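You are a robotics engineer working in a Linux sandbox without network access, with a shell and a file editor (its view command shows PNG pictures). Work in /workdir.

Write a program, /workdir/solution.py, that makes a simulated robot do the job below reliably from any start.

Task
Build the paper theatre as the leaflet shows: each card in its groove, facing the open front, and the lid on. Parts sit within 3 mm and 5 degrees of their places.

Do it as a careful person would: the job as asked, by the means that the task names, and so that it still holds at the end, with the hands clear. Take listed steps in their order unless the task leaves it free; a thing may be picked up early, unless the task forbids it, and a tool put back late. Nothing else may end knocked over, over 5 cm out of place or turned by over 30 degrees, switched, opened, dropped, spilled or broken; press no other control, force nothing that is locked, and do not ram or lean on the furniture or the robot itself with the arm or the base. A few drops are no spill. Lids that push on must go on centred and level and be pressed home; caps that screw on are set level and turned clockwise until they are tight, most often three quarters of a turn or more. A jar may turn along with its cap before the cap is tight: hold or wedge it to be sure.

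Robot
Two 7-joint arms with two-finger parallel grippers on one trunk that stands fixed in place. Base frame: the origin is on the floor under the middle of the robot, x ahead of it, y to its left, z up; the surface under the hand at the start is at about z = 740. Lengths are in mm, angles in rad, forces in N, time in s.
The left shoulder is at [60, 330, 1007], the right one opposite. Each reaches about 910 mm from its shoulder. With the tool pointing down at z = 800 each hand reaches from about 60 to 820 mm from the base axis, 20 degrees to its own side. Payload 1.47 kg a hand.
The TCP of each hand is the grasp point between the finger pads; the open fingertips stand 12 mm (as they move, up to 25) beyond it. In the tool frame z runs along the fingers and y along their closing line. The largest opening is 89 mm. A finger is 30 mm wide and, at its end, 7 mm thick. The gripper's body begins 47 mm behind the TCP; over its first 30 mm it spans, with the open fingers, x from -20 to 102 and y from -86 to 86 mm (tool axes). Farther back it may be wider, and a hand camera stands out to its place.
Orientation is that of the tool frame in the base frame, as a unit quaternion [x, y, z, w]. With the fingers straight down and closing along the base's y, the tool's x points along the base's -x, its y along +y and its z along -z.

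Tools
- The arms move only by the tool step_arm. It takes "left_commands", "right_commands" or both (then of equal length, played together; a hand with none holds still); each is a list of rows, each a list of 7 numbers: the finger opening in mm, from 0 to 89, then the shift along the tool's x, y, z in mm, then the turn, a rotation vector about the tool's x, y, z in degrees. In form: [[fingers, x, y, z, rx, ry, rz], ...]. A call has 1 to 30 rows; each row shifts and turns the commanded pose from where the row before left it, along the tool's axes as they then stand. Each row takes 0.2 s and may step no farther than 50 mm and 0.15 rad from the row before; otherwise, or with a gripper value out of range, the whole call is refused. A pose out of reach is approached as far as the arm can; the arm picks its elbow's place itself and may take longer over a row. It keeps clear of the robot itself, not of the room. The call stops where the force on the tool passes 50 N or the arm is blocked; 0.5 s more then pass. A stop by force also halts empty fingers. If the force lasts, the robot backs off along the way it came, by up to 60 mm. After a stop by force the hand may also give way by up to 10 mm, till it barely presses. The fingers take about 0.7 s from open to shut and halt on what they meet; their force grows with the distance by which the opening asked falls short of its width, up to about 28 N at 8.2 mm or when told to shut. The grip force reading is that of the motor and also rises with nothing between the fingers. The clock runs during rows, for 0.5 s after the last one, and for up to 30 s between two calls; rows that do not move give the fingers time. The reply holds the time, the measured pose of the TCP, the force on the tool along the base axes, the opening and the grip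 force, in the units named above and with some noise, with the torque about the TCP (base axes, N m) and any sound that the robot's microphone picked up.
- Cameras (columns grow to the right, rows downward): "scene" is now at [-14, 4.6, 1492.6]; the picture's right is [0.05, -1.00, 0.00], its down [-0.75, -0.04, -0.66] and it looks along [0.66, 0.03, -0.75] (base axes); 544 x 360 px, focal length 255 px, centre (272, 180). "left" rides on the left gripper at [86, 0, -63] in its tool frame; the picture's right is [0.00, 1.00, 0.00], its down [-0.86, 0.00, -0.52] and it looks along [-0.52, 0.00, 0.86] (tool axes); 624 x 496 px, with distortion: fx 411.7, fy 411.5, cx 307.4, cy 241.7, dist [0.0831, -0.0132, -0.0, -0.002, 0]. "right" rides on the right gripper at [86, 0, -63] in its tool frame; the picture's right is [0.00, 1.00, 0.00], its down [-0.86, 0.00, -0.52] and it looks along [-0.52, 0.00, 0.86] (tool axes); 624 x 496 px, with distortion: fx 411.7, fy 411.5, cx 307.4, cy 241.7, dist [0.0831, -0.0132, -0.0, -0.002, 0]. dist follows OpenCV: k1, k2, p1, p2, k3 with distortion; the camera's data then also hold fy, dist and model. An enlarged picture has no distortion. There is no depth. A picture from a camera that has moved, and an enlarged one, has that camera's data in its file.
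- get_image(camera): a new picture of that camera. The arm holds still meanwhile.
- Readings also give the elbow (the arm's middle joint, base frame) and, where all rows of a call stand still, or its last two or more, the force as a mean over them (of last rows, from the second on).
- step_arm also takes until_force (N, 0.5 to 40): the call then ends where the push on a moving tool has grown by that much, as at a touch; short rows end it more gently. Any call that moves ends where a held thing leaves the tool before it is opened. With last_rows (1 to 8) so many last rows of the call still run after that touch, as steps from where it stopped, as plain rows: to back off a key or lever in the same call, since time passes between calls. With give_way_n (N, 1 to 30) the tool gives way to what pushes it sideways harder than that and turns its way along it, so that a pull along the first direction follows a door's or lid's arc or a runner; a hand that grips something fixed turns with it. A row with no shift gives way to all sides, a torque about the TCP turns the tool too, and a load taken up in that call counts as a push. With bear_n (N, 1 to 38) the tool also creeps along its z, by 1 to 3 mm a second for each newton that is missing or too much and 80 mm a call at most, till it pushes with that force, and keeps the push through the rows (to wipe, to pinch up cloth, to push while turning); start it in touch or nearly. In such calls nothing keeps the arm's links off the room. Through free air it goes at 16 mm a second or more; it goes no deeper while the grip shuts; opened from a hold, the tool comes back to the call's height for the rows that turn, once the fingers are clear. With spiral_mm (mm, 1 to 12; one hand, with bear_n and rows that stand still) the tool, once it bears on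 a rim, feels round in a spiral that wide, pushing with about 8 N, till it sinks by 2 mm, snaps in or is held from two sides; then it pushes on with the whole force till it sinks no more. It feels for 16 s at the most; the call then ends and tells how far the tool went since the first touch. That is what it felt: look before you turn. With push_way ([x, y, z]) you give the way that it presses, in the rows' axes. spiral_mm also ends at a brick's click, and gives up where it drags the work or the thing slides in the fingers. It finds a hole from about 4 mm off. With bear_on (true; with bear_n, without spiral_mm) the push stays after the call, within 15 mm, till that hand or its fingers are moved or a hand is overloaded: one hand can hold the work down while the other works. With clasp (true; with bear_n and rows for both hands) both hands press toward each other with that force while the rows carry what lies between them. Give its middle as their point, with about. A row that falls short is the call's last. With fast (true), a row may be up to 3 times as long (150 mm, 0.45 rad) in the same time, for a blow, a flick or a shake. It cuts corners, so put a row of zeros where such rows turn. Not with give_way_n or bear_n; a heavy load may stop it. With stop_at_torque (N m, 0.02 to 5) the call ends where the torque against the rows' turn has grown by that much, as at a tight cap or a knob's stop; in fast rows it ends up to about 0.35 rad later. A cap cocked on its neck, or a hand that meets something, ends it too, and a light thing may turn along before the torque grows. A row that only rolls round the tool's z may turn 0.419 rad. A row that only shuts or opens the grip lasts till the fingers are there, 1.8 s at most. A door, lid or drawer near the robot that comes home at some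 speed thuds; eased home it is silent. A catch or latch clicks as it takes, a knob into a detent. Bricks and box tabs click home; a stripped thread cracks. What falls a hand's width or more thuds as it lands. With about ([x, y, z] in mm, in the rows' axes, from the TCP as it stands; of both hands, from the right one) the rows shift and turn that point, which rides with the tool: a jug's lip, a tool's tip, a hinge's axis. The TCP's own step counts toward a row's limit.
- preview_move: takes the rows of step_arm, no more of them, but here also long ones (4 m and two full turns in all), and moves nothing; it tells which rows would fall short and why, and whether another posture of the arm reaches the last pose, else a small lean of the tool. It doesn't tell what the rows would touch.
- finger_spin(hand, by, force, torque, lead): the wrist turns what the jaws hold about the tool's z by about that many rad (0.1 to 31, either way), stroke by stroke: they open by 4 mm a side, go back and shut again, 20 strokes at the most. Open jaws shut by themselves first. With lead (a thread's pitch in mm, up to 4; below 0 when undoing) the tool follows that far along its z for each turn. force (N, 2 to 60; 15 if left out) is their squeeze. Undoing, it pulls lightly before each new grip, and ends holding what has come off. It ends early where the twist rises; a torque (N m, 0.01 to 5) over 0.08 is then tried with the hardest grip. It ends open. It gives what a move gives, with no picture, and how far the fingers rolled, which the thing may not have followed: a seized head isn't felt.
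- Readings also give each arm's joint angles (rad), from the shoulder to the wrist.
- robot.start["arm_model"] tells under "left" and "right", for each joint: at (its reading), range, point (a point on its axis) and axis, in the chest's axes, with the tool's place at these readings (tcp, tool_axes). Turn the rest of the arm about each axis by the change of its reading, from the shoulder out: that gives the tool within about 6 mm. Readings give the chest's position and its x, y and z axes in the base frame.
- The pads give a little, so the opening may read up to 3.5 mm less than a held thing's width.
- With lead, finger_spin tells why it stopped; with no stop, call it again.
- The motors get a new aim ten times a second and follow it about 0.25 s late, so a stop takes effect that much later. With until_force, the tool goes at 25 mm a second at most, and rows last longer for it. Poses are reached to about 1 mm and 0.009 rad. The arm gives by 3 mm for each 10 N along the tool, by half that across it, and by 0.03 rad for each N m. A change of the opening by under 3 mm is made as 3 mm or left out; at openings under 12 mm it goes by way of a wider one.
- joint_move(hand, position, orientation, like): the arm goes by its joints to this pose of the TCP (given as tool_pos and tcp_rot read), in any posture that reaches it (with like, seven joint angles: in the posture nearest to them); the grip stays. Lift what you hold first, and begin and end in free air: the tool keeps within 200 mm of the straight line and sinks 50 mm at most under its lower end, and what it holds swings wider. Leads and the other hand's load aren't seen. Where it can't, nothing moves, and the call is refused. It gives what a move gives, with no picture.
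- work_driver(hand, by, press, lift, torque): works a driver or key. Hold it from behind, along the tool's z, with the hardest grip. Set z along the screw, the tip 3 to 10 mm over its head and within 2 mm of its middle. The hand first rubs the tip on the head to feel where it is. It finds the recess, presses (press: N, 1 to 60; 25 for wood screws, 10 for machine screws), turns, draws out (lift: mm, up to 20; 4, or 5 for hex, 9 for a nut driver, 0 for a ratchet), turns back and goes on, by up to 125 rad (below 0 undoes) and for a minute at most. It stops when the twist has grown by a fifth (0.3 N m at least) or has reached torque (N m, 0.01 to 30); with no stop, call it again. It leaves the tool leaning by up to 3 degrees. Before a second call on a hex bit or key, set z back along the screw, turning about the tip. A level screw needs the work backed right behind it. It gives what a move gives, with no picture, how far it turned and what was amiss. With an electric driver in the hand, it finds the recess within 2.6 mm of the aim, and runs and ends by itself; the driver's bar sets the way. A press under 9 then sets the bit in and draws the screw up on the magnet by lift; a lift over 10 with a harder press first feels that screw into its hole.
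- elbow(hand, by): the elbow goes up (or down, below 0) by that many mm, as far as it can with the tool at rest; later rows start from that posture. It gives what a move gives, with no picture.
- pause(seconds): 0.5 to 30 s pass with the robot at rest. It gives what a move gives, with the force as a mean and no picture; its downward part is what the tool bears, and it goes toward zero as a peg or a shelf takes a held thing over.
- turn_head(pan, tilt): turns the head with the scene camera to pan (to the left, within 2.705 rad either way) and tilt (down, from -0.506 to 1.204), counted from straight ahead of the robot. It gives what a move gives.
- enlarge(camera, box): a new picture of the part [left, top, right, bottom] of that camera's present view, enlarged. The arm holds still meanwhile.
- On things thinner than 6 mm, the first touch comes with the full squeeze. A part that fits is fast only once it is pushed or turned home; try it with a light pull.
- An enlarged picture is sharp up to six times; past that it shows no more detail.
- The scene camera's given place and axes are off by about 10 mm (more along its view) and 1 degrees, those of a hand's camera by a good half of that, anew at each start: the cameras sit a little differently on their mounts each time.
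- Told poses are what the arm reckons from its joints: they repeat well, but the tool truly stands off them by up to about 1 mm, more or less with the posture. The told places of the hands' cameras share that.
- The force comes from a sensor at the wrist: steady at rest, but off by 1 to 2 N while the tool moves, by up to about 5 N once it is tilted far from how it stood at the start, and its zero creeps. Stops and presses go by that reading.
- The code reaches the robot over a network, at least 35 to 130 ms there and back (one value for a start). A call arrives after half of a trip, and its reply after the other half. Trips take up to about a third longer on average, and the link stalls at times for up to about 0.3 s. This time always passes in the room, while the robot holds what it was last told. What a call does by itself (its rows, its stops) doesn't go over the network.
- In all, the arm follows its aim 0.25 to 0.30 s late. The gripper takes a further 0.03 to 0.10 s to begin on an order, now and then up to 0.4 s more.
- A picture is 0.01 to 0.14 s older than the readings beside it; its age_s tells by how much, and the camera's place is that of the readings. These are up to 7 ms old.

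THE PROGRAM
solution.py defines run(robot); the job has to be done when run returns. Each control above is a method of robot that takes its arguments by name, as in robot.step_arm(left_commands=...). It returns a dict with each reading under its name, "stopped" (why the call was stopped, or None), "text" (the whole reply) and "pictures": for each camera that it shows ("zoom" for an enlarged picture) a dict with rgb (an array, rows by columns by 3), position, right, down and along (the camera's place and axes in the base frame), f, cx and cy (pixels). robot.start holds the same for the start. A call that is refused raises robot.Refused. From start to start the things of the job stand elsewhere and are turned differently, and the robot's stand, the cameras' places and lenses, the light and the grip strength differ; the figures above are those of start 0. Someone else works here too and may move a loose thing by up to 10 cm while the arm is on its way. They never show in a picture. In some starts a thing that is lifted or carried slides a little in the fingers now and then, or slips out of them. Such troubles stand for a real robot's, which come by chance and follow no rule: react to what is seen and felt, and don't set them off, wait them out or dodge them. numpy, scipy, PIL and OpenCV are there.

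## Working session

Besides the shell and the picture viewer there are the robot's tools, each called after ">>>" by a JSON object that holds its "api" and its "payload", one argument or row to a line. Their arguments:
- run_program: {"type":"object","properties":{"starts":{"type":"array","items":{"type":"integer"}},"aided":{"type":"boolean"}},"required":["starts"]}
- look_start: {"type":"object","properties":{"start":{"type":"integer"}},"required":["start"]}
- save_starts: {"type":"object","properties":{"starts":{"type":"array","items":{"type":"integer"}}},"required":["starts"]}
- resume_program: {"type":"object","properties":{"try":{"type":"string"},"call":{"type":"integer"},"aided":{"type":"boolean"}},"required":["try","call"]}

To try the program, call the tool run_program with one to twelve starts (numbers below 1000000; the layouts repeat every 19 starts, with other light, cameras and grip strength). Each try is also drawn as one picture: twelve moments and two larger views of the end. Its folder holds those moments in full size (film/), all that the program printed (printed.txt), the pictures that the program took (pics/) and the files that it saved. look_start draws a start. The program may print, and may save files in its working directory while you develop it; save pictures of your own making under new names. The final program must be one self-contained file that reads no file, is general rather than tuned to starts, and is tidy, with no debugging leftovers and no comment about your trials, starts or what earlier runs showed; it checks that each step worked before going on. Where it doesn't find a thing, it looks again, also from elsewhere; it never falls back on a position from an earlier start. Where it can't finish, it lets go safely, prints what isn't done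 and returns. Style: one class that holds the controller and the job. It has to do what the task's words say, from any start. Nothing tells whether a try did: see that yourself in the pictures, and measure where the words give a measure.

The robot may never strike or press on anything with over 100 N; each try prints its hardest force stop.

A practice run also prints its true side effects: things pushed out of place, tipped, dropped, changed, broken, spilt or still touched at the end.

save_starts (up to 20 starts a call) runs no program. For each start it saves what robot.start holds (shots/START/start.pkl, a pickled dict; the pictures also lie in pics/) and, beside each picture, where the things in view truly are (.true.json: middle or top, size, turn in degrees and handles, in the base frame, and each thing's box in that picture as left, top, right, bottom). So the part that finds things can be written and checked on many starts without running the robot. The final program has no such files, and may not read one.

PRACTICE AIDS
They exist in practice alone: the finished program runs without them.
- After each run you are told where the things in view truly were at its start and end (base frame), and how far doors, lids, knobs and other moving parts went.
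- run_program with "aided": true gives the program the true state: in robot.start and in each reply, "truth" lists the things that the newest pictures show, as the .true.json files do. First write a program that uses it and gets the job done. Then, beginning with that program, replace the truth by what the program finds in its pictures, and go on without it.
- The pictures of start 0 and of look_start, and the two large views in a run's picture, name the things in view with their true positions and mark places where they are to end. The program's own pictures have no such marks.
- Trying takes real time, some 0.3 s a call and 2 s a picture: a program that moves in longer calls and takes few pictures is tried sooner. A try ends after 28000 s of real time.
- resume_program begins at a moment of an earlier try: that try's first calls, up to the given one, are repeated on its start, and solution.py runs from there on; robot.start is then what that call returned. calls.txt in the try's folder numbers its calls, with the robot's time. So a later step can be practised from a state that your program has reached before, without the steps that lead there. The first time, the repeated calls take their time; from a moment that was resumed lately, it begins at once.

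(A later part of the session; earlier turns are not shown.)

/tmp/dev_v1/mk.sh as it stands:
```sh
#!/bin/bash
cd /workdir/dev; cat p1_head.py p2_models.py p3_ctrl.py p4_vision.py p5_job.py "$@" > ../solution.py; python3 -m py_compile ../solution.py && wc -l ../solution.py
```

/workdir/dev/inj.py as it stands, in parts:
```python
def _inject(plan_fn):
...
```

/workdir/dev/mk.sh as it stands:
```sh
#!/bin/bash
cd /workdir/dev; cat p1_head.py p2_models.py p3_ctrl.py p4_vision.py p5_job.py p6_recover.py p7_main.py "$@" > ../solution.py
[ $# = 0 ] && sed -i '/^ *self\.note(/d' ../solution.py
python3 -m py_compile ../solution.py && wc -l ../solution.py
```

```bash
cd /workdir/dev; sed -n 830,1240p ../solution.py
```

```text
    # --------------------------------------------------------- finding parts

    def nearer_hand(self, pose):
        return min(SIDE, key=lambda hand: norm(pose[:3, 3] - self.arm[hand]["shoulder"]))

    def park(self, hand):
        try:
            if norm(self.tool(hand)[:3, 3] - self.parking(hand)[:3, 3]) > 10:
                self.travel(hand, self.parking(hand))
        except RuntimeError:
            self.unfold(hand)
        if np.abs(np.array(self.state[hand + "_joint angles"])[[0, 2, 4]]).max() > 1.0:
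            self.unfold(hand)

    def park_hands(self):
        for hand in sorted(SIDE, key=lambda hand: self.tool(hand)[2, 3]):
            self.park(hand)

    def way_to(self, hand, pose, height=TRAVEL):
        """Up, across above everything on the table, and down to a pose."""
        return [self.leaned(hand, shifted(end, UP * (height - end[2, 3])))
                for end in (self.tool(hand), pose) if end[2, 3] < height - 5] + [pose]

    def travel(self, hand, pose, height=TRAVEL):
        return self.move(hand, *self.way_to(hand, pose, height))

    def hover(self, hand, point, yaw, aside=0.0, back=20.0):
        """Brings the hand over a point so that its camera has what lies below in view."""
        self.park(OTHER[hand])
        self.travel(hand, self.leaned(hand, pointing_down(point, yaw) @ frame((back, aside, 0))))
        return self.look(hand)

    def survey(self, by_hand=False):
        """Pictures of the whole table, each with the place that it shows."""
        if by_hand:
            zones = [(x, y, TABLE + 290) for y in (450, 200, -50, -300) for x in (450, 680)]
            self.tiles = [(self.hover("left" if y > 0 else "right", (x, y, z), 180), (x, y))
                          for x, y, z in zones]
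        self.park_hands()
        if not by_hand:
            self.tiles = [(self.zoom((640, y, TABLE + 40), 640), (640, y)) for y in (420, 80, -260)]

    def sightings(self, name):
        """Yields where a part seems to be: by the last survey first, then by new ones."""
        height = {"case": 0.0, "lid": BOARD + LID_HEIGHT}.get(name, BOARD + CARD[2])
        swing = 180 if name in ("case", "lid") else 60
        for attempt in range(4):
            if attempt:
                self.survey(by_hand=attempt == 2)
            jitter = upright((3 * attempt, 3 * attempt, TABLE + height), 2 * attempt - 90)
            lifts = np.arange(-attempt, attempt + 1) * 12
            sure, pose = max((self.locate(view, name, shifted(jitter, (*zone, 0)), 260, swing, ROUGH, lifts)
                              for view, zone in self.tiles), key=lambda result: result[0])
            if sure > (0.5 if attempt < 2 else 0.35):
                yield levelled(pose, TABLE + height)
        raise RuntimeError(f"the {name} was not found")

    def calibrate(self, hand):
        """Looks at the case from four sides, for its place and for how the hand's camera sits."""
        views, seen = [], []
        case, lifts = self.place["case"], np.arange(-45, 46, 4.5)
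        for yaw, aside in ((90, 40), (150, -40), (210, 40), (270, -40))[::SIDE[hand]]:
            views.append(self.hover(hand, carry(case, UP * (CASE_Z + 135)), yaw, aside))
            sure, pose = self.locate(views[-1], "case", case, 56, 15, ROUGH, lifts)
            if sure < 0.7:
                return False
            seen.append(pose)
            case, lifts = levelled(pose), pose[2, 3] - TABLE + np.arange(-9, 10, 4.5)
        terms = np.vstack([np.c_[view["told"][:3, :3], -np.eye(3)[:, :2]] for view in views])
        gaps = np.concatenate([UP * TABLE - pose[:3, 3] for pose in seen])
        solution = np.linalg.lstsq(terms, gaps, rcond=None)[0]
        if np.abs(terms @ solution - gaps).max() > 3:
            return False
        self.mount[hand] = shifted(self.mount[hand], solution[:3])
        case = upright((*solution[3:], TABLE), yaw_of(case))
        (case,), (share,), self.mount = self.fit(views, [("case", case, STANDING * (1, 1, 0.05, 1, 1, 1))],
                                                 loose={hand: UNKNOWN_MOUNT}, reaches=(8, 6, 4, 3, 2))
        self.place["case"] = case
        return share > 0.7

    def calibrate_head(self):
        """Sets the head's camera by the case, whose place a hand has just measured."""
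        case = self.place["case"]
        self.park_hands()
        view = self.zoom(carry(case, UP * 50), 400)
        sure, seen = self.locate(view, "case", case, 56, 10, ROUGH, lifts=range(-36, 37, 9))
        if sure < 0.6:
            return False
        shift = view["told"][:3, :3].T @ (case[:3, 3] - seen[:3, 3])
        self.mount["scene"] = shifted(self.mount["scene"], shift)
        _, (share,), self.mount = self.fit([view], [("case", case, FIXED)], loose={"scene": UNKNOWN_MOUNT * 2})
        return share > 0.6

    # -------------------------------------------------------------- the case

    def work_place(self):
        """A bare place that both hands reach well, with a clear way to it from the case."""
        view, start = self.look("scene"), self.place["case"][:3, 3]
        corner, cell = np.array([250.0, -350.0, TABLE]), 5.0
        grid = corner + cell * np.stack(np.mgrid[:130, :160, :1], -1)[:, :, 0]
        wooden = sample(tone(view, "wood"), project(view, carry(inv(self.eye(view)), grid)))
        bare = (cv2.blur(wooden, (5, 5)) > 0.3) | (norm(grid - start, axis=2) < 100)
        room = cell * cv2.distanceTransform(bare.astype(np.uint8), cv2.DIST_L2, 5)

        def cost(spot):
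            way = sample(room, (line(start, spot, 12) - corner)[:, 1::-1] / cell)
            there = room[tuple(((spot - corner)[:2] / cell).astype(int))]
            return norm(spot[:2] - (450, 30)) + 8 * max(110 - there, 0) + 4 * max(95 - way.min(), 0)

        return upright(min(grid[30:70:2, 40:120:2].reshape(-1, 3), key=cost), -90)

    def wall_hold(self, hand, goal):
        """The handiest hold on a wall of the case for carrying it to the goal."""
        case, options = self.place["case"], []
        level, side = CASE_Z - 8, (CASE_X + RIB_X) / 2
        for point, yaw, bother in (((0, (CASE_Y + WALL_Y) / 2, level), 0, 0),
                                   ((side, 12, level), 90, 80), ((-side, 12, level), 90, 80)):
            for flip in (0, 180):
                pose = case @ pointing_down(point, yaw + flip)
                along = pose[:3, 0] * np.sign(pose[:3, 0] @ (pose[:3, 3] - self.arm[hand]["shoulder"]))
                try:
                    hold = inv(case) @ shifted(self.leaned(hand, shifted(pose, UP * 40), along), UP * -40)
                except RuntimeError:
                    continue
                (first, roll), (last, end_roll) = (self.split(hand, at @ hold) for at in (case, goal))
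                strain = 10 * max(abs(roll) - 140, abs(end_roll) - 140, 0)
                options.append((bother + strain + 10 * norm(first[3:6]) + abs(last[6] - first[6]) / 2,
                                hold, last[6] - first[6]))
        if not options:
            raise RuntimeError("the case is out of reach")
        return min(options, key=lambda option: option[0])[1:]

    def carry_case(self, hand, goal):
        case = self.place["case"]
        hold, turn = self.wall_hold(hand, goal)
        self.opening[hand] = 34.0
        self.travel(hand, shifted(case @ hold, UP * 42))
        if self.move(hand, case @ hold, step=5, until=5) and self.grip(hand, 0.0) > 3:
            way = [upright(case[:3, 3] + (goal - case)[:3, 3] * part + UP * 20, yaw_of(case) + turn * part)
                   for part in np.linspace(0, 1, int(abs(turn) / 5) + 12)]
            if self.move(hand, *[pose @ hold for pose in way], step=12):
                self.move(hand, goal @ hold, step=4, until=8)
            self.place["case"] = levelled(self.tool(hand) @ inv(hold))
        self.grip(hand, 34.0)
        self.move(hand, self.tool(hand) @ frame((0, 0, -45)), step=15)
        self.opening[hand] = OPEN

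    def set_out_case(self):
        """Stands the case between the hands with its open front toward the robot."""
        for _ in range(4):
            with self.trying():
                for case in self.sightings("case"):
                    self.place["case"], hand = case, self.nearer_hand(case)
                    if self.calibrate(hand) and self.calibrate_head():
                        break
                goal = self.work_place()
                self.carry_case(hand, goal)
                if (self.calibrate(hand) and (apart(goal, self.place["case"]) < (40, 15)).all()
                        and self.calibrate(OTHER[hand]) and self.calibrate_head()):
                    return
            self.empty_hands()
            self.survey()
        raise LookupError("the case could not be set out")

    # ------------------------------------------------------ taking and aiming

    def find(self, name, offset, spread):
        """The hand for a part and the part's pose, as that hand sees it from an offset."""
        for pose in self.sightings(name):
            for _ in range(3):
                hand = self.nearer_hand(pose)
                self.opening[hand] = OPEN
                yaw = 180 if name == "lid" else yaw_of(pose) + (180 if hand == "left" else 0)
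                view = self.hover(hand, carry(pose, offset), yaw)
                sure, seen = self.locate(view, name, pose, 48, 25, spread)
                if sure < 0.6:
                    break
                if (apart(pose, seen) < (15, 12)).all():
                    return hand, seen
                pose = levelled(seen, pose[2, 3])

    def sight(self, hand, name, held):
        """Measures the case and the part held over it, with the head and the hand at once.

        Gives the part's pose in the hand, or None where the two were not both made out.
        """
        case, part = levelled(self.place["case"]), self.tool(hand) @ held
        views = [self.zoom(carry(case, UP * 95), 380), self.look(hand)]
        if name == "lid":
            spread = BY_KNOB
            _, part = self.locate(views[1], name, part, 8, 15, spread, lifts=(-10, -5, 0), axes=part[:3, :3])
        else:
            spread = PINCHED
            _, part = self.locate(views[0], name, part, 24, 25, spread, axes=part[:3, [2, 0, 1]])
        sure, case = self.locate(views[0], "case", case, 12, 5, STANDING, screens=[(name, part)])
        if sure < 0.55:
            wide = self.zoom(carry(case, UP * 50), 640)
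            sure, case = self.locate(wide, "case", case, 136, 60, STANDING, screens=[(name, part)])
            if sure > 0.7:
                self.place["case"] = levelled(case)
            return None
        (case, part), shares, _ = self.fit(views, [("case", levelled(case), STANDING), (name, part, spread)],
                                           loose={"scene": KNOWN_MOUNT}, reaches=(8, 6, 4, 3, 2, 2))
        if min(shares) < 0.6:
            return None
        self.place["case"] = case
        return inv(self.tool(hand)) @ part

    def line_up(self, hand, name, held, goal):
        """Steers the held part to a pose in the case's frame; gives its pose in the hand."""
        clearance = 22.0
        for attempt in range(8):
            aim = self.place["case"] @ shifted(goal, UP * clearance) @ inv(held)
            if apart(aim, self.tool(hand))[0] > 50:
                self.travel(hand, aim, height=aim[2, 3] + 4)
            else:
                self.move(hand, aim, step=8)
            if not self.holds(hand):
                raise RuntimeError(f"the {name} slipped out of the fingers")
            seen = self.sight(hand, name, held)
            if seen is None:
                clearance = 24.0 + 3 * attempt
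                continue
            held = seen
            if (apart(self.place["case"] @ goal, self.tool(hand) @ held) < (2.5, 1.5)).all():
                return held
            clearance = 0.0
        raise RuntimeError(f"the {name} could not be lined up with the case")

    def lead(self, hand, held, poses, step, until):
        """Leads the held part through poses in the case's frame, up to a touch."""
        return self.move(hand, *[self.place["case"] @ pose @ inv(held) for pose in poses], step=step, until=until)

    # ------------------------------------------------------------- the cards

    def take_card(self, name):
        """Draws a card from its stand; gives the hand and the card's pose in it."""
        hand, card = self.find("standing " + name, (0, -50, 125), LEANING)
        self.last_seen, hold = card[:3, 3], edge_hold(0, 180 if hand == "left" else 0)
        grasp = self.leaned(hand, card @ hold, card[:3, 1], carry(card, (0, 0, -CARD[2])))
        self.opening[hand] = 30.0 + 2.5 * apart(card @ hold, grasp)[1]
        self.move(hand, self.leaned(hand, grasp @ frame((0, 0, -35))))
        if not self.move(hand, grasp, step=5, until=4) or not 0.6 < self.grip(hand, 0.0) < 4:
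            self.let_go(hand)
            raise RuntimeError(f"the {name} card was missed")
        self.move(hand, self.leaned(hand, grasp @ frame((0, 0, -25))), step=5)
        return hand, inv(hold)

    def insert_card(self, name, hand, held):
        """Dips one corner into the groove, draws it to the wall, and levels the card going down."""
        groove = GROOVES[ORDER.index(name)]

        def dipped(gap, height, tilt=4.0):
            corner = (WALL_X - gap + min(height, 0) * np.tan(np.radians(tilt)), groove, CASE_Z + height)
            return frame(corner, (0, tilt, 0)) @ frame((-CARD[0], 0, CARD[2]))

        for attempt in range(5):
            held = self.line_up(hand, name, held, dipped(2.6, 5))
            level = frame((0, groove, CASE_Z + CARD[2] - 16))
            tips = carry(level @ inv(held), [(-15, 0, FINGERTIP), (15, 0, FINGERTIP)])[:, 2].min() - CASE_Z
            push, free_load = 0.3 + 0.4 * attempt, self.load(hand)
            if (self.lead(hand, held, [dipped(2.6, 5), dipped(2.6, -4)], 1.5, 3.5)
                    and self.lead(hand, held, [dipped(-push, -4), dipped(-push, -12)], 1.5, 7)
                    and self.lead(hand, held, [level, shifted(level, UP * (2.5 - tips))], 4, 9)):
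                self.grip(hand, 20.0)
                return
            held = self.ease_out(hand, name, held, free_load)
        raise RuntimeError(f"the {name} card would not go into its groove")

    def ease_out(self, hand, name, held, free_load):
        """Squares a card that is cocked between the walls and lifts it out, unless the case comes along."""
        for _ in range(4):
            if not self.holds(hand):
                raise RuntimeError(f"the {name} card slipped out of the fingers")
            seen = self.sight(hand, name, held)
            held = held if seen is None else seen
            card = inv(self.place["case"]) @ self.tool(hand) @ held
            feet = carry(card, CARD * [(-1, 0, -1), (1, 0, -1)])[:, 2]
            if feet.max() < CASE_Z - 6:
                self.lead(hand, held, [frame((0, card[1, 3], feet.min() + CARD[2]))], 1, 12)
            low = self.aim[hand]
            if all(self.move(hand, shifted(low, UP * rise), step=5) and self.load(hand) < free_load + 1.3
                   for rise in (8, CASE_Z + 22 - feet.min())):
                return held
            self.move(hand, low, step=3, until=8)
        raise LookupError(f"the {name} card is wedged in the case")

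    def seat(self, name):
        return frame((0, GROOVES[ORDER.index(name)], FLOOR + CARD[2]))

    def card_is_seated(self, name):
        view = self.zoom(carry(self.place["case"], UP * 60), 350)
        _, case = self.locate(view, "case", levelled(self.place["case"]), 12, 5, STANDING)
        (case, card), shares, _ = self.fit([view], [("case", case, STANDING),
                                                    (name, case @ self.seat(name), SLOTTED)])
        return min(shares) > 0.5 and (apart(case @ self.seat(name), card) < (2.5, 2)).all()

    def install_card(self, name):
        """Brings a card into its groove, from its stand or from wherever it has got to."""
        self.last_seen = dict(self.things(None))[name][:3, 3]
        for attempt in range(6):
            with self.trying():
                self.insert_card(name, *(self.regain_card(name) if attempt else self.take_card(name)))
            self.park_hands()
            if not any(map(self.holds, SIDE)) and self.card_is_seated(name):
                self.models["case"]["boxes"].append(carry(self.seat(name), [-CARD, CARD]))
                self.waiting.remove(name)
                return
        raise LookupError(f"the {name} card could not be seated")

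    # --------------------------------------------------------------- the lid

    def find_fallen_lid(self):
        """Searches for the lid on the table, on the case and leaning on it; gives a hand and its pose."""
        self.check_places()
        case = levelled(self.place["case"])
        for zone in self.zones():
            views = self.look_around(zone, (-100, 0, 100))
            guesses = [(upright((*zone[:2], TABLE + 18), 0), 200)]
            if norm((case[:3, 3] - zone)[:2]) < 250:
                leaning = [upright(0, yaw) @ frame((0, -105, 65), (50, 0, 0)) for yaw in range(0, 360, 90)]
                guesses += [(case @ pose, 56) for pose in (frame(UP * (CASE_Z + 8)), *leaning)]
            sure, lid = max((self.locate(view, "lid", guess, span, 180, FALLEN, axes=guess[:3, :3])
                             for view in views for guess, span in guesses), key=lambda result: result[0])
            (lid,), (share,), _ = self.fit(views, [("lid", lid, FALLEN)], reaches=(14, 8, 5, 3, 2),
                                           screens=self.things("lid"))
            if min(sure, share) > 0.55:
                self.last_seen = lid[:3, 3]
                return self.nearer_hand(lid), lid
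        raise LookupError("the lid was not found")

    def take_lid(self, hand, lid):
        """Lifts the lid by its knob; gives the lid's pose in the hand."""
        case = self.place["case"]
        outline = np.stack(np.mgrid[-45:116:20, -90:91:20, :1], -1).reshape(-1, 3)

        def cost(hold):
            beside = np.abs(carry(inv(case) @ lid @ hold, outline))[:, :2] - (CASE_X, CASE_Y)
            rolls = [abs(self.split(hand, at @ hold)[1]) for at in (lid, case)]
            return max(rolls) + 20 * max(10 - beside.max(1).min(), 0)

        hold = min((pointing_down(UP * (FINGERTIP + 2), yaw) for yaw in range(0, 360, 15)), key=cost)
        self.opening[hand] = 50.0
        self.park(OTHER[hand])
        self.travel(hand, lid @ shifted(hold, UP * 35))
        if not self.move(hand, lid @ hold, step=5, until=5) or not 15 < self.grip(hand, 0.0) < 28:
            self.let_go(hand)
            raise RuntimeError("the lid was missed")
        self.move(hand, shifted(lid @ hold, UP * 20), step=5)
        return inv(hold)

    def put_lid_on(self, hand, held):
        """Hooks a back corner of the lid over the case's, draws it snug, levels and presses it."""
        def dipped(gap, height, tilt=3.0):
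            corner = frame((CASE_X + gap, CASE_Y + gap, CASE_Z + height), (-tilt, tilt, 0))
            return corner @ frame((-CASE_X - LID_PLAY, -CASE_Y - LID_PLAY, LID_HEIGHT))

        for attempt in range(5):
            held = self.line_up(hand, "lid", held, dipped(3, 5))
            pull = 0.2 + 0.3 * attempt
            if (self.lead(hand, held, [dipped(3, 5), dipped(3, -3.5)], 1.5, 4)
                    and self.lead(hand, held, [dipped(-pull, -3.5, tilt) for tilt in (3, 1.5, 0)], 1, 8)):
                self.lead(hand, held, [shifted(LID_HOME, UP * 3), shifted(LID_HOME, UP * -7)], 1, 15)
                self.grip(hand, 50.0)
                return
            self.move(hand, shifted(self.aim[hand], UP * 25), step=5)
        raise RuntimeError("the lid would not go on")

    def lid_is_on(self, hand):
        self.opening[hand], home = OPEN, self.place["case"] @ LID_HOME
        view = self.hover(hand, carry(home, UP * 146), 180)
        sure, lid = self.locate(view, "lid", home, 12, 5, ROUGH)
        return sure > 0.6 and (apart(home, lid) < (2.4, 1.5)).all()

    def install_lid(self):
        self.last_seen = self.place["lid"][:3, 3]
        for attempt in range(6):
            with self.trying():
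                hand, lid = self.find_fallen_lid() if attempt else self.find("lid", UP * 170, STANDING)
                self.put_lid_on(hand, self.take_lid(hand, lid))
                if self.lid_is_on(hand):
                    return
            self.empty_hands()
        raise LookupError("the lid could not be put on")

    # ------------------------------------------------- finding a fallen card

    def things(self, fallen):
        """What stands on the table beside a fallen part, each with its pose."""
        things = [(name, pose) for name, pose in self.place.items() if name != fallen]
        for board, stands in STANDS.items():
            things += [(name, self.place[board] @ frame((x, y, BOARD + CARD[2])))
                       for name, (x, y) in stands.items() if name in self.waiting and name != fallen]
        return things

    def note_places(self):
        """Notes where the lid and the two boards with their stands are."""
        self.place["lid"] = next(self.sightings("lid"))
        for board, stands in STANDS.items():
            name, (x, y) = next(iter(stands.items()))
            self.place[board] = levelled(next(self.sightings("standing " + name))) @ frame((-x, -y, 0))

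    def check_places(self):
        """Looks from the head whether the loose things are still where they were."""
        self.park_hands()
        for name, pose in self.place.items():
            view = self.zoom(pose[:3, 3], 640)
            sure, seen = self.locate(view, name, pose, 120, 45, STANDING)
            if sure > 0.6 and (apart(pose, seen) > (6, 3)).any():
                self.place[name] = levelled(seen, pose[2, 3])
```

```bash
cd /workdir/dev; sed -n 1240,1661p ../solution.py
```

```text
                self.place[name] = levelled(seen, pose[2, 3])

    def zones(self):
        """Places to search: where a part was last, and then all over the table."""
        zones = [np.array([x, y, TABLE]) for x in (380, 650) for y in (-300, -30, 240, 510)]
        return [self.last_seen, *sorted(zones, key=lambda zone: norm(zone - self.last_seen))]

    def look_around(self, point, rolls):
        """Pictures of a place from several sides."""
        hand = self.nearer_hand(frame(point))
        line = (point - self.arm[hand]["shoulder"])[:2]
        point = [*(point[:2] + line * max(330 / norm(line) - 1, 0)), TABLE + 260]
        self.opening[hand] = OPEN
        return [self.hover(hand, point, heading(line) + 180 + roll, back=60) for roll in rolls]

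    def distance_field(self, views, name, grid):
        """How far each point lies outside the space that has a card's colour in all views."""
        gaps, cap = [], 20.0
        for view in views:
            local = carry(inv(self.eye(view)), grid)
            pixels = project(view, local)
            inside = ((pixels > 0) & (pixels < np.array(view["image"].shape[1::-1]) - 1)).all(-1)
            gaps.append(np.where(inside, sample(colour_distance(view, name), pixels) * local[..., 2], np.nan))
        gaps = np.array(gaps)
        near = ((gaps < cap).sum(0) >= 2) & (grid[..., 2] > TABLE - 1)
        for view, gap in zip(views, gaps):
            shown = self.unhidden(view, self.eye(view), grid[near], self.things(name))
            gap[near] = np.where(shown | (gap[near] < 0), gap[near], np.nan)
        field = np.clip(np.nan_to_num(gaps, nan=-cap).max(0), -cap, cap)
        return np.where(near, np.where(np.isfinite(gaps).sum(0) >= 2, field, cap / 2), cap)

    def coloured_share(self, views, name, pose):
        """How much of a card's border, where it should be in sight, has the card's colour."""
        points, hits = carry(pose, card_ring(4, 10)), []
        for view in views:
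            eye = self.eye(view)
            shown = points[self.unhidden(view, eye, points, self.things(name))]
            if len(shown):
                hits += list(sample(colour_distance(view, name), project(view, carry(inv(eye), shown))) < 0.005)
        return sum(hits) / max(len(hits), 50)

    def search_views(self, views, name, middle, span):
        """How surely, and in what pose, a card lies in any way within span of a place."""
        step = span / 45.0
        low = np.array([*(middle[:2] - span), TABLE + 1 - step])
        grid = low + step * np.stack(np.mgrid[:91, :91, :int(230 / step)], -1)
        field = self.distance_field(views, name, grid)
        seeds, guesses = grid[np.abs(field) < step / 2], []
        for pose in fit_outline(field, low, step, seeds) if len(seeds) > 20 else ():
            if len(guesses) < 5 and all(norm(pose[:3, 3] - other[:3, 3]) > 8 for other in guesses):
                guesses.append(pose)
        if norm((self.place["case"][:3, 3] - middle)[:2]) < span:
            guesses += [self.place["case"] @ self.seat(other) for other in self.waiting]
        best = 0.0, None
        for pose in guesses:
            (pose,), (share,), _ = self.fit(views, [(name, pose, FALLEN)], reaches=(10, 7, 5, 3, 2),
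                                            screens=self.things(name))
            best = max(best, (share * self.coloured_share(views, name, pose), pose), key=lambda result: result[0])
        return best

    def find_fallen(self, name):
        """Searches for a card; gives its pose, but for which edge is its top and which face its front."""
        for zone in self.zones():
            views = self.look_around(zone, (-120, 0, 120))
            sure, card = self.search_views(views, name, zone, 220)
            if sure > 0.2 and (sure < 0.75 or norm((card[:3, 3] - zone)[:2]) > 110):
                views += self.look_around(card[:3, 3], (150, 60, -60, -150))
                sure, card = self.search_views(views, name, card[:3, 3], 140)
            if sure > 0.5:
                break
        else:
            raise LookupError(f"the {name} card was not found")
        loose = [(thing, pose, STANDING / 2) for thing, pose in self.place.items()]
        cards = [(name, card)] + [thing for thing in self.things(name) if thing[0] in ORDER]
        poses, shares, _ = self.fit(views, loose, reaches=(12, 8, 5, 3, 2), screens=cards)
        self.place.update({thing[0]: pose for thing, pose, share in zip(loose, poses, shares) if share > 0.45})
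        self.last_seen = card[:3, 3]
        return card if card[2, 1] > 0 else card @ frame(turn=(0, 0, 180))

    # ---------------------------------------------- picking a fallen card up

    def relief(self, fallen):
        """Heights of the table, of the things on it, of the robot and of the walls about it."""
        big, small = (self.place[board][:3, 3] for board in STANDS)
        back = max(big[0], small[0])
        walls = [((back + 190, small[1] + 20, 0), (1200, big[1], 1500)), ((back + 330, -900, 0), (1200, 900, 1500)),
                 ((0, -900, 0), (1200, small[1] - 320, 1500))]
        return relief_of([(pose, self.models[name]["boxes"]) for name, pose in self.things(fallen)]
                         + [(np.eye(4), BODY + walls), (self.table, [((0, -1200, -30), (1200, 1200, 0))])])

    def grasps(self, relief, card):
        """Holds on a lying or leaning card that keep the hand clear of everything, as (hand, hold), the best first."""
        poses = card @ np.array([hold.pose for hold in self.card_holds])
        openings = np.array([hold.opening for hold in self.card_holds])
        needed = np.array([-1.0 if hold.scoop else 1.5 for hold in self.card_holds])
        steepest = np.array([(0.76 if hold.depth >= DEEP else 0.7) if hold.scoop else 1.0
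                             for hold in self.card_holds])
        room = np.full(len(poses), -np.inf)
        for opening in set(openings):
            chosen = (openings == opening) & (-poses[:, 2, 2] > 0.4) & (-poses[:, 2, 2] <= steepest)
            room[chosen] = 4
            for back in (0, 15, 35):
                way = poses[chosen] @ frame((0, 0, -back))
                room[chosen] = np.minimum(room[chosen], headroom(relief, way, *hand_outline(opening)))
                chosen &= room > needed
        found = []
        for hand in SIDE:
            fits = (room > needed) & self.can_reach(hand, poses) & self.can_reach(hand, poses @ frame((0, 0, -35)))
            costs = norm(poses[:, :3, 3] - self.arm[hand]["shoulder"], axis=1) / 30 + 30 * poses[:, 2, 2] - 3 * room
            found += [(costs[i] + self.card_holds[i].cost, hand, i) for i in np.flatnonzero(fits)]
        return [(hand, self.card_holds[i]) for _, hand, i in sorted(found)]

    def untried(self, pose):
        return all(norm((pose - other)[:3, 3]) > 15 for other in self.tried)

    def best_grasp(self, relief, card):
        """The best new hold that an arm can get to, as (hand, hold), or None."""
        grasps = [(hand, hold) for hand, hold in self.grasps(relief, card) if self.untried(card @ hold.pose)]
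        for hand, hold in grasps[:4] + grasps[4::len(grasps) // 10 + 1]:
            pose = card @ hold.pose
            if self.way_is_open(hand, *self.way_to(hand, pose @ frame((0, 0, -30))), pose):
                return hand, hold
        return None

    def draw_near(self, hand, name, card, pose):
        """Stops short of a pose by a card and looks again; gives the card's pose, or None if it is gone."""
        self.park(OTHER[hand])
        self.travel(hand, pose @ frame((0, 0, -30)))
        (card,), (share,), _ = self.fit([self.look(hand)], [(name, card, FALLEN / 4)],
                                        reaches=(14, 8, 5, 3), screens=self.things(name))
        return card if share > 0.35 else None

    def stand_up(self, hand, card, hold, inward):
        """Swings a card whose edge lies on a fingertip up about its far edge, and slides the finger down behind it."""
        start, length = self.aim[hand], hold.scoop
        slope, height = np.arcsin(card[:3, 1] @ inward), length - PINCH - 2
        shifts = [length * ((np.cos(slope) - np.cos(swing)) * inward + (np.sin(swing) - np.sin(slope)) * UP)
                  + 9 * (swing - slope) * inward
                  for swing in np.linspace(slope, np.arcsin(height / (length - hold.depth)), 12)]
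        last = shifted(start, shifts[-1][2] * UP + (length * np.cos(slope) - 0.25 * height) * inward)
        tip = carry(last, (0, -np.sign(last[2, 1]) * hold.opening / 2, FINGERTIP))
        steep = turned(last, np.cross(UP, inward) * (70 + np.degrees(np.arcsin(start[2, 2]))), tip)
        self.move(hand, *[shifted(start, shift) for shift in shifts], last, self.leaned(hand, steep, about=tip), step=4)

    def pick_up(self, name, card, hand, hold):
        """Takes a fallen card by a hold and lifts it clear; tells whether the hand has it."""
        self.opening[hand] = hold.opening
        card = self.draw_near(hand, name, card, card @ hold.pose)
        if card is None:
            return False
        grasp = card @ hold.pose
        inward = grasp[:3, 2] * (1, 1, 0) / norm(grasp[:2, 2]) if hold.scoop else np.zeros(3)
        self.tried.append(grasp)
        self.move(hand, shifted(grasp @ frame((0, 0, -30)), -3 * inward))
        self.move(hand, shifted(grasp @ frame((0, 0, 2.5 if hold.scoop else 0)), -3 * inward), step=2.5, until=3)
        short = self.tool(hand)[2, 3] - grasp[2, 3]
        if short < 0.4 * hold.depth + 1:
            self.move(hand, shifted(grasp, UP * short + 3 * inward), step=2.5)
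            if hold.scoop and hold.depth < DEEP:
                self.stand_up(hand, card, hold, inward)
            self.grip(hand, 0.0)
        if self.holds(hand) and self.state[hand + "_finger_gap"] < (12 if hold.scoop else 4):
            self.move(hand, self.leaned(hand, shifted(self.aim[hand], 70 * UP + 14 * inward)), step=3)
        if not self.holds(hand) or self.state[hand + "_finger_gap"] > 2.3:
            self.let_go(hand)
            return False
        high = shifted(self.aim[hand], UP * (TABLE + 280 - self.aim[hand][2, 3]))
        return self.move(hand, self.leaned(hand, high), step=15)

    # ------------------------------------ sliding a card to where it is taken

    def measure_table(self, name):
        """Finds the table's front edge, and the places along it where a hand gets under a card."""
        points = []
        for hand in SIDE:
            self.opening[hand] = OPEN
            view = self.hover(hand, (400, 130 * SIDE[hand], TABLE + 260), 180)
            grid = np.stack(np.meshgrid(np.arange(140, 380.0), np.arange(0, 260, 10) * SIDE[hand], TABLE), -1)[:, :, 0]
            light = sample(tone(view, "light"), project(view, carry(inv(self.eye(view)), grid)))
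            for row, shades in zip(grid, light):
                rise = np.argmax(shades > np.mean(np.percentile(shades, (3, 80))))
                if rise > 5 and self.unhidden(view, self.eye(view), row[[rise - 5, rise + 5]], []).all():
                    points.append(row[rise])
        points = np.reshape(points, (-1, 3))
        if len(points) < 12:
            raise RuntimeError("the table's edge was not found")
        slope, middle = siegelslopes(points[:, 0], points[:, 1])
        self.table = upright((middle, 0, TABLE), -np.degrees(np.arctan(slope)))
        self.park_hands()
        relief = self.relief(name)
        tried = [settled(relief, carry(self.table, (18, y, 0)), 90) for y in (-100, -50, 0, 50, 100, 550)]
        self.edge_places = np.array([card[1, 3] for card in tried if self.best_grasp(relief, card)] + [600])

    def slides(self, relief, name, card):
        """Yields the shifts that a card can make without climbing, each with the spots that it may be pressed on.

        Such a spot is the middle of the solid sky, or lies on a card's border over level ground.
        """
        middle, yaw, ring = card[:3, 3], heading(card[:3, 0]), card_ring(0, 15)
        spots = carry(card, [(0, 0, 0), *card_ring(4, 5)])
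        ground = height_at(relief, spots)
        for turn in np.arange(0, 360, 22.5):
            moves = np.arange(0, 125, 6.0)[:, None] * upright(0, yaw + turn)[:3, 0]
            level = (spots[:, 2] - ground < 3) & (np.abs(height_at(relief, spots + moves[:, None]) - ground) < 1.5)
            level[:, 0] = name == "sky"
            level = np.logical_and.accumulate(level)
            on_table = carry(inv(self.table), middle + moves)
            reach = norm((middle + moves - self.arm[self.nearer_hand(card)]["shoulder"])[:, :2], axis=1)
            free = level.any(1) & (on_table[:, 0] > 12) & (on_table[:, 1] < 630) & (reach < max(reach[0], 800))
            under = height_at(relief, carry(card, ring) + moves[:, None])
            for i in range(1, np.argmin([*free[1:], False]) + 1):
                if (steps := under[i] > under[i - 1] + 3.5).any():
                    before = settled(relief, middle + moves[i - 2], yaw) if i > 2 else card
                    if (under[i] > carry(before, ring)[:, 2] + 2)[steps].any():
                        break
                if i > 1:
                    yield moves[i], spots[level[i]]

    def press(self, relief, card, shift, spots):
        """A hand and the poses in which its shut fingertips slide a card by one of the spots, or None."""
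        tip = np.array([(x, y, fingertip(0)) for x in (-15, 15) for y in (-6.5, 6.5)])
        along = np.abs(card[:3, [0, 2]].T @ shift) / norm(shift)
        local = np.abs(carry(inv(card), spots))[:, [0, 2]] > CARD[[0, 2]] - 5
        order = np.argsort((spots - card[:3, 3]) @ shift / norm(shift) + 150 * local @ along)
        for spot, roll in product(spots[order], (0, 180, 90, 270, 45, 135, 225, 315)):
            for hand in (self.nearer_hand(card), OTHER[self.nearer_hand(card)]):
                with suppress(RuntimeError):
                    ends = [self.leaned(hand, pointing_down(spot + end + UP * FINGERTIP, heading(shift) + roll))
                            for end in (0, shift)]
                    pose = min(ends, key=lambda end: -end[2, 2])
                    corners = carry(pose, tip)
                    lowest = corners[corners[:, 2] < corners[:, 2].min() + 1].mean(0)
                    poses = np.array([shifted(pose, at + UP - lowest) for at in np.linspace(spot, spot + shift, 12)])
                    if (pose[2, 2] < -0.82 and self.untried(poses[0])
                            and (headroom(relief, poses, *hand_outline(0)) > -1).all()
                            and self.can_reach(hand, shifted(poses, pose[:3, 2] * -8)).all()):
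                        return hand, poses[0], poses[-1]
        return None

    def plan_route(self, relief, name, card, visited):
        """The ends of a few slides that lead to a new place in and around which the card can be taken."""
        yaw, cell = heading(card[:3, 0]), 9.0

        def cell_of(place):
            return round(place[0] / cell), round(place[1] / cell)

        @cache
        def can_take(x, y):
            pose = settled(relief, cell * np.array([x, y, 0]), yaw)
            rim = carry(pose, card_ring(0, 9))
            return ((rim[:, 2] - height_at(relief, rim) > 5).sum() > 2
                    and (rim[:, 2].max() > TABLE + 4 or np.abs(self.edge_places - cell * y).min() < 30)
                    and len(self.grasps(relief, pose)) > 1)

        queue, seen = [(0.0, 0, [], None)], set(map(cell_of, visited))
        best, budget = (0, []), 6000
        while queue and budget > 0 and best[0] < 5:
            _, _, route, slide = heappop(queue)
            budget -= 10 if best[0] else 1
            if len(route) == 1 and not self.press(relief, card, *slide):
                continue
            pose = settled(relief, route[-1], yaw) if route else card
            x, y = cell_of(pose[:3, 3])
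            if route and can_take(x, y):
                around = sum(can_take(x + i, y + j) for i, j in ((0, 0), (1, 0), (-1, 0), (0, 1), (0, -1)))
                best = max(best, (around, route), key=lambda result: result[0])
            for shift, spots in self.slides(relief, name, pose):
                end = pose[:3, 3] + shift
                if cell_of(end) not in seen:
                    seen.add(cell_of(end))
                    rest = np.hypot(end[0] - self.table[0, 3], np.abs(self.edge_places - end[1]).min()) / 90
                    cost = len(route) + norm(shift) / 1000 + (rest if height_at(relief, end) <= TABLE else 0)
                    heappush(queue, (cost, len(seen), [*route, end], (shift, spots)))
        return best[1]

    def next_stroke(self, relief, name, card, route):
        """The stroke that brings a card farthest along a route, which loses the stages passed; or None."""
        slides = list(self.slides(relief, name, card))
        for stage in reversed(range(len(route))):
            way = (route[stage] - card[:3, 3])[:2]
            for shift, spots in sorted(slides, key=lambda slide: norm(slide[0][:2] - way))[:3]:
                on_route = norm(shift[:2] - way) < min(0.4 * norm(way), 20)
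                if on_route and (stroke := self.press(relief, card, shift, spots)):
                    del route[:stage]
                    return stroke
        return None

    def drag(self, name, card, hand, first, last):
        """Presses on a card with the shut fingertips and slides it slowly over the ground."""
        self.opening[hand] = 0.0
        seen = self.draw_near(hand, name, card, first)
        if seen is not None and norm((seen - card)[:2, 3]) < 4:
            self.tried.append(first)
            self.move(hand, shifted(first, UP * 6))
            touched = not self.move(hand, shifted(first, UP * -5), step=1.5, until=3)
            off = self.tool(hand)[2, 3] - first[2, 3]
            if touched and abs(off) < 4:
                self.move(hand, *[shifted(pose, UP * (off - 2.2)) for pose in (first, last)], step=2.5)
                self.last_seen = card[:3, 3] + (last - first)[:3, 3]
            self.move(hand, self.aim[hand] @ frame((0, 0, -25)), step=5)
        self.opening[hand] = OPEN

    def recover_card(self, name):
        """Takes up a card that has fallen or stuck; gives the hand that has it."""
        self.tried, visited, route = [], [], []
        for _ in range(50):
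            card = self.find_fallen(name)
            visited.append(card[:3, 3])
            grasp = self.best_grasp(self.relief(name), card)
            if grasp:
                if self.pick_up(name, card, *grasp):
                    return grasp[0]
                continue
            if self.edge_places is None:
                self.measure_table(name)
            relief = self.relief(name)
            stroke = self.next_stroke(relief, name, card, route)
            if not stroke:
                route = self.plan_route(relief, name, card, visited)
                stroke = self.next_stroke(relief, name, card, route)
            if stroke:
                self.drag(name, card, *stroke)
            elif self.tried:
                self.tried, visited = [], []
            else:
                break
        raise LookupError(f"the {name} card could not be taken up")

    # ------------------------------------------ turning a card the right way

    def meeting_pose(self, hand, flip=180):
        """Where a hand holds a card in the air for the head to see and the other hand to take."""
        middle = frame((430, 0, TABLE + 240), (-45 * SIDE[hand], 0, 0))
        return middle @ pointing_down(UP * 55, 90 * SIDE[hand] + flip)

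    def show(self, hand, name, held, pose):
        """Holds a card before the head; gives the picture and the card's pose in the hand."""
        self.travel(hand, pose)
        if not self.holds(hand):
            raise RuntimeError(f"the {name} card slipped out of the fingers")
        card = self.tool(hand) @ held
        view = self.zoom(card[:3, 3], 330)
        sure, card = self.locate(view, name, card, 60, 90, PINCHED, axes=card[:3, [2, 0, 1]])
        if sure < 0.5:
            raise RuntimeError(f"the {name} card was not made out in the hand")
        return view, inv(self.tool(hand)) @ card

    def read_faces(self, hand, name):
        """Looks at both faces of a held card; gives its pose in the hand with top and front right."""
        colour, having, lacking = MARKS[name]
        held, readings = inv(edge_hold(0, 0)), []
        for flip in (0, 180):
            view, held = self.show(hand, name, held, self.meeting_pose(hand, flip))
            for turn in ((0, 0, 0), (180, 0, 0), (0, 180, 0), (0, 0, 180)):
                local = inv(self.eye(view)) @ self.tool(hand) @ held @ frame(turn=turn)
                if local[:3, 1] @ local[:3, 3] > 0:
                    shades = [sample(tone(view, colour), project(view, carry(local, np.insert(marks, 1, 0, 1)))).mean()
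                              for marks in (having, lacking)]
                    readings.append((shades[0] - shades[1], turn))
        return held @ frame(turn=max(readings)[1])

    def hand_over(self, hand, name, held, edge):
        """The other hand takes a held card by the middle of an edge; gives the card's pose in it."""
        taker = OTHER[hand]
        holds = [edge_hold(edge, flip) for flip in (0, 180)]
        hold = min(holds, key=lambda hold: (self.meeting_pose(taker) @ inv(held @ hold))[2, 2])
        _, held = self.show(hand, name, held, self.meeting_pose(taker) @ inv(held @ hold))
        grasp = self.tool(hand) @ held @ hold
        self.opening[taker] = 30.0
        self.move(taker, grasp @ frame((0, 0, -120)), grasp @ frame((0, 0, -40)))
        if not (self.move(taker, grasp, step=5, until=4) and self.grip(taker, 0.0) > 0.5):
            self.let_go(taker)
            raise RuntimeError(f"the {name} card was not handed over")
        self.grip(hand, 30.0)
        self.move(hand, self.aim[hand] @ frame((0, 0, -90)))
        self.park(hand)
        return inv(hold)

    def regain_card(self, name):
        """Gets a card, held askew or fallen, well by its top edge; gives the hand and the card's pose in it."""
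        self.check_places()
        hand = next(filter(self.holds, SIDE), None) or self.recover_card(name)
        held = self.read_faces(hand, name)
        for _ in range(4):
            tip, axis = carry(inv(held), (0, 0, FINGERTIP)), inv(held)[:3, 2]
            if abs(tip[0]) < 25 and 10 < CARD[2] - tip[2] < 30 and -axis[2] > 0.93:
                return hand, held
            outward = [card_edge(edge)[:3, 2] for edge in range(4)]
            edge = min((0, 1, 3), key=lambda edge: abs(outward[edge] @ axis) - 0.3 * (edge == 0))
            hand, held = OTHER[hand], self.hand_over(hand, name, held, edge)
        raise RuntimeError(f"the {name} card could not be turned upright")

    # ----------------------------------------------------------------- the job

    def get_ready(self):
        for hand in SIDE:
            self.unfold(hand)
        self.state = self.robot.turn_head(pan=0.1, tilt=0.85)
        self.overview = self.look("scene")
        self.survey()
        self.set_out_case()
        self.survey()
        self.note_places()

    def build(self):
        try:
            self.get_ready()
            for name in ORDER:
                self.install_card(name)
            self.install_lid()
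            print("The theatre is built.")
        except Exception as trouble:
            print(f"Given up, as {trouble}. Not in place: {', '.join([*self.waiting, 'lid'])}.")
        for hand in SIDE:
            with suppress(RuntimeError, self.robot.Refused):
                if self.holds(hand):
                    self.let_go(hand)
                self.park(hand)


def run(robot):
    Theatre(robot).build()
```

```bash
cd /workdir/dev; cat inj.py; echo -----; cat x14.py; echo -----; cat x16.py; echo ----; cat tw.py; echo ----; cat debug.py dbg2.py; ls /workdir | head -50; ls /workdir/tries 2>/dev/null | tail
```

```text
def _inject(plan_fn):
    line_up, play = Theatre.line_up, Theatre.play
    def lu(self, hand, name, held, goal):
        if not hasattr(self, 'todo'):
            self.rng = np.random.default_rng(int(abs(self.robot.start['left_tool_pos'][0]) * 10)); self.todo = plan_fn(self.rng); self.note('PLAN', list(self.todo))
        if name in self.todo: self.todo.remove(name); self.armed = name
        return line_up(self, hand, name, held, goal)
    def pl(self, hand, rows, **o):
        name = getattr(self, 'armed', None)
        if not name: return play(self, hand, rows, **o)
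        self.armed = None; n = len(rows) - 2; k = int(self.rng.integers(int(n * (LOW if name != "lid" else 0)), max(1, int(n * SHARE)) + 1))
        rows = [list(r) for r in rows + self.still(hand, 3)]
        for r in rows[k:]: r[0] = 45.0 if name == 'lid' else 14.0
        play(self, hand, rows[:k + 3]); self.rest(1.0); play(self, hand, self.still(hand, 4))
        self.note('INJECT', name, f'{k}/{n}', self.tool(hand)[:3, 3]); return False
    Theatre.line_up, Theatre.play = lu, pl
_ff = Theatre.find_fallen
def _ff2(self, name):
    r = _ff(self, name); th = [t for t in self.state.get('truth') or [] if name in t['name']]
    if th: self.note('  true', th[0]['centre'], th[0]['yaw'], th[0]['tilt'], 'found', r[:3, 3], heading(r[:3, 0]), np.degrees(np.arccos(r[2, 1])))
    return r
Theatre.find_fallen = _ff2
-----
LOW, SHARE = 0.4, 1.0
_inject(lambda rng: [str(n) for n in rng.choice(ORDER, 2, replace=False)] + ['lid'])
-----

def _twist():
    lead, ease, line_up = Theatre.lead, Theatre.ease_out, Theatre.line_up
    def lu(self, hand, name, held, goal):
        held = line_up(self, hand, name, held, goal)
        if not hasattr(self, 'todo'):
            self.rng = np.random.default_rng(int(abs(self.robot.start['left_tool_pos'][0]) * 10)); self.todo = ORDER + ['lid']
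        self.fake, self.nlead = None, 0
        if name in self.todo:
            self.todo.remove(name); r = self.rng
            a = r.choice((-1, 1)) * r.uniform(2.5, 6); self.when = r.choice((0, 1, 2, 2, 2))
            self.fake = frame((0, 0, 15)) @ frame((r.normal() * 1, 0, r.uniform(-2, 0)), (0, a, 0)) @ frame((0, 0, -15)); self.note('TWIST', name, self.when, a)
        return held
    def ld(self, hand, held, poses, step, until):
        if self.fake is not None and self.nlead >= self.when: held = self.fake @ held
        self.nlead += 1
        return lead(self, hand, held, poses, step, until)
    def ea(self, hand, name, held, free):
        if self.fake is not None: held = self.fake @ held
        self.fake = None
        return ease(self, hand, name, held, free)
    Theatre.lead, Theatre.ease_out, Theatre.line_up = ld, ea, lu
if True: _twist()
----
import sys,glob
for d in sorted(glob.glob(f'/workdir/runs/{sys.argv[1]}_*')):
    out=d[-3:]+':'
    for l in open(d+'/log.txt').read().splitlines():
        w=l.replace('[',' ').replace(']',' ').replace('<',' ').replace('>',' ').split()
        if len(w)<3: continue
        if w[2]=='TWIST': out+=f'\n  {w[1]} {w[3]} @{w[4]} {w[5]}:'
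        elif w[2]=='blocked': out+=' B'
        elif w[2]=='stuck': out+=f' stuck(tilt {w[7]} feet {float(w[9]):.0f},{float(w[10]):.0f} F {w[11]})'
        elif w[2]=='hangs': out+=f' HANGS {w[3]}'
        elif w[2]=='card_is_seated': out+=' ok' if w[-1]=='True' else ' NOT'
        elif w[2]=='find_fallen': out+=' ff'
        elif w[2]=='pick_up': out+='+' if w[-1]=='True' else '-'
        elif w[2:4]==['lid','on']: out+=f' on:{w[4]}'
    print(out)
----


import pickle, traceback, time
_log = open('log.txt', 'w'); _views = []
def _fmt(a):
    if isinstance(a, np.ndarray) and a.shape == (4, 4): return '<' + ' '.join(f'{v:.2f}' for v in np.r_[a[:3, 3], turn_of(a)]) + '>'
    if isinstance(a, (float, np.floating)): return f'{a:.2f}'
    if isinstance(a, (list, tuple, np.ndarray)): return '[' + ' '.join(_fmt(v) for v in a) + ']'
    if isinstance(a, dict): return f"view{a['id']}:{a['camera']}" if 'told' in a else '{' + ' '.join(f'{k}:{_fmt(v)}' for k, v in a.items()) + '}'
    return str(a)
def _note(self, *a):
    _log.write(f"{self.state['t']:.1f} #{self.robot.count} " + ' '.join(_fmt(v) for v in a) + '\n'); _log.flush()
Theatre.note = _note
_view = Theatre.view
def _v(self, camera, picture):
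    v = _view(self, camera, picture); v['id'] = len(_views)
    _views.append(dict(hand=camera, pic={**picture, 'rgb': cv2.imencode('.png', picture['rgb'])[1]}, mount=dict(self.mount), place=dict(self.place),
                       st={k: x for k, x in self.state.items() if k not in ('pictures', 'truth', 'arm_model', 'text')}))
    return v
Theatre.view = _v
def _wrap(name, args):
    f = getattr(Theatre, name)
    def g(self, *a, **k):
        try: r = f(self, *a, **k)
        except RuntimeError as e:
            if not getattr(e, 'seen', 0): self.note('RAISED', name, e); e.seen = 1
            raise
        self.note(name, *a[:args], '->', r); return r
    setattr(Theatre, name, g)
for _n, _k in dict(locate=2, grip=2, search_views=0, find_fallen=1, pick_up=0, read_faces=0, hand_over=0, measure_table=0, plan_route=0, next_stroke=0, draw_near=0, card_is_seated=1, **globals().get('TRACE', {})).items():
    if hasattr(Theatre, _n): _wrap(_n, _k)
class _Robot:
    def __init__(self, robot): self._r = robot; self.count = 0; self.start = robot.start; self.Refused = robot.Refused
    def __getattr__(self, name):
        f = getattr(self._r, name)
        def g(**k):
            r = f(**k); self.count += 1
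            if r.get('stopped'): _log.write(f"   STOP #{self.count} {name}: {r['stopped'][:75]} F {r.get('left_wrist_force')} {r.get('right_wrist_force')} T {r.get('left_torque')} {r.get('right_torque')} gap {r.get('left_finger_gap')} {r.get('right_finger_gap')}\n")
            for key in r:
                if 'sound' in key and r[key]: _log.write(f"   SOUND #{self.count} {r[key]}\n")
            return r
        return g
_run = run
def run(robot):
    t0 = time.time()
    try: _run(_Robot(robot))
    except Exception:
        _log.write(traceback.format_exc()); print(traceback.format_exc().splitlines()[-1])
    _log.write(f'real {time.time()-t0:.0f}\n'); _log.flush()
    pickle.dump(_views, open('views.pkl', 'wb'))

_n0 = Theatre.note
def _n1(self, *a):
    if a[0] == 'grasp' and a[1]:
        h, x = a[1]; a = ('grasp', h, f'o{x.opening} d{x.depth} b{x.scoop}', x.pose)
    if a[0] == 'raised':
        self.look(a[1]); a = ('raised', [(th['name'], th['centre'], th['tilt']) for th in self.state.get('truth') or [] if 'card' in th['name'] and th['tilt'] > 3])
    _n0(self, *a)
Theatre.note = _n1
__pycache__
dev
pics
runs
shots
solution.py
start0
```

```bash
cd /workdir/dev; cat > x18.py <<'EOF'
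LOW, SHARE = 0.4, 1.0
_inject(lambda rng: ['lid', 'lid'])
EOF
./mk.sh debug.py dbg2.py inj.py x18.py
```

```text
1762 ../solution.py
```

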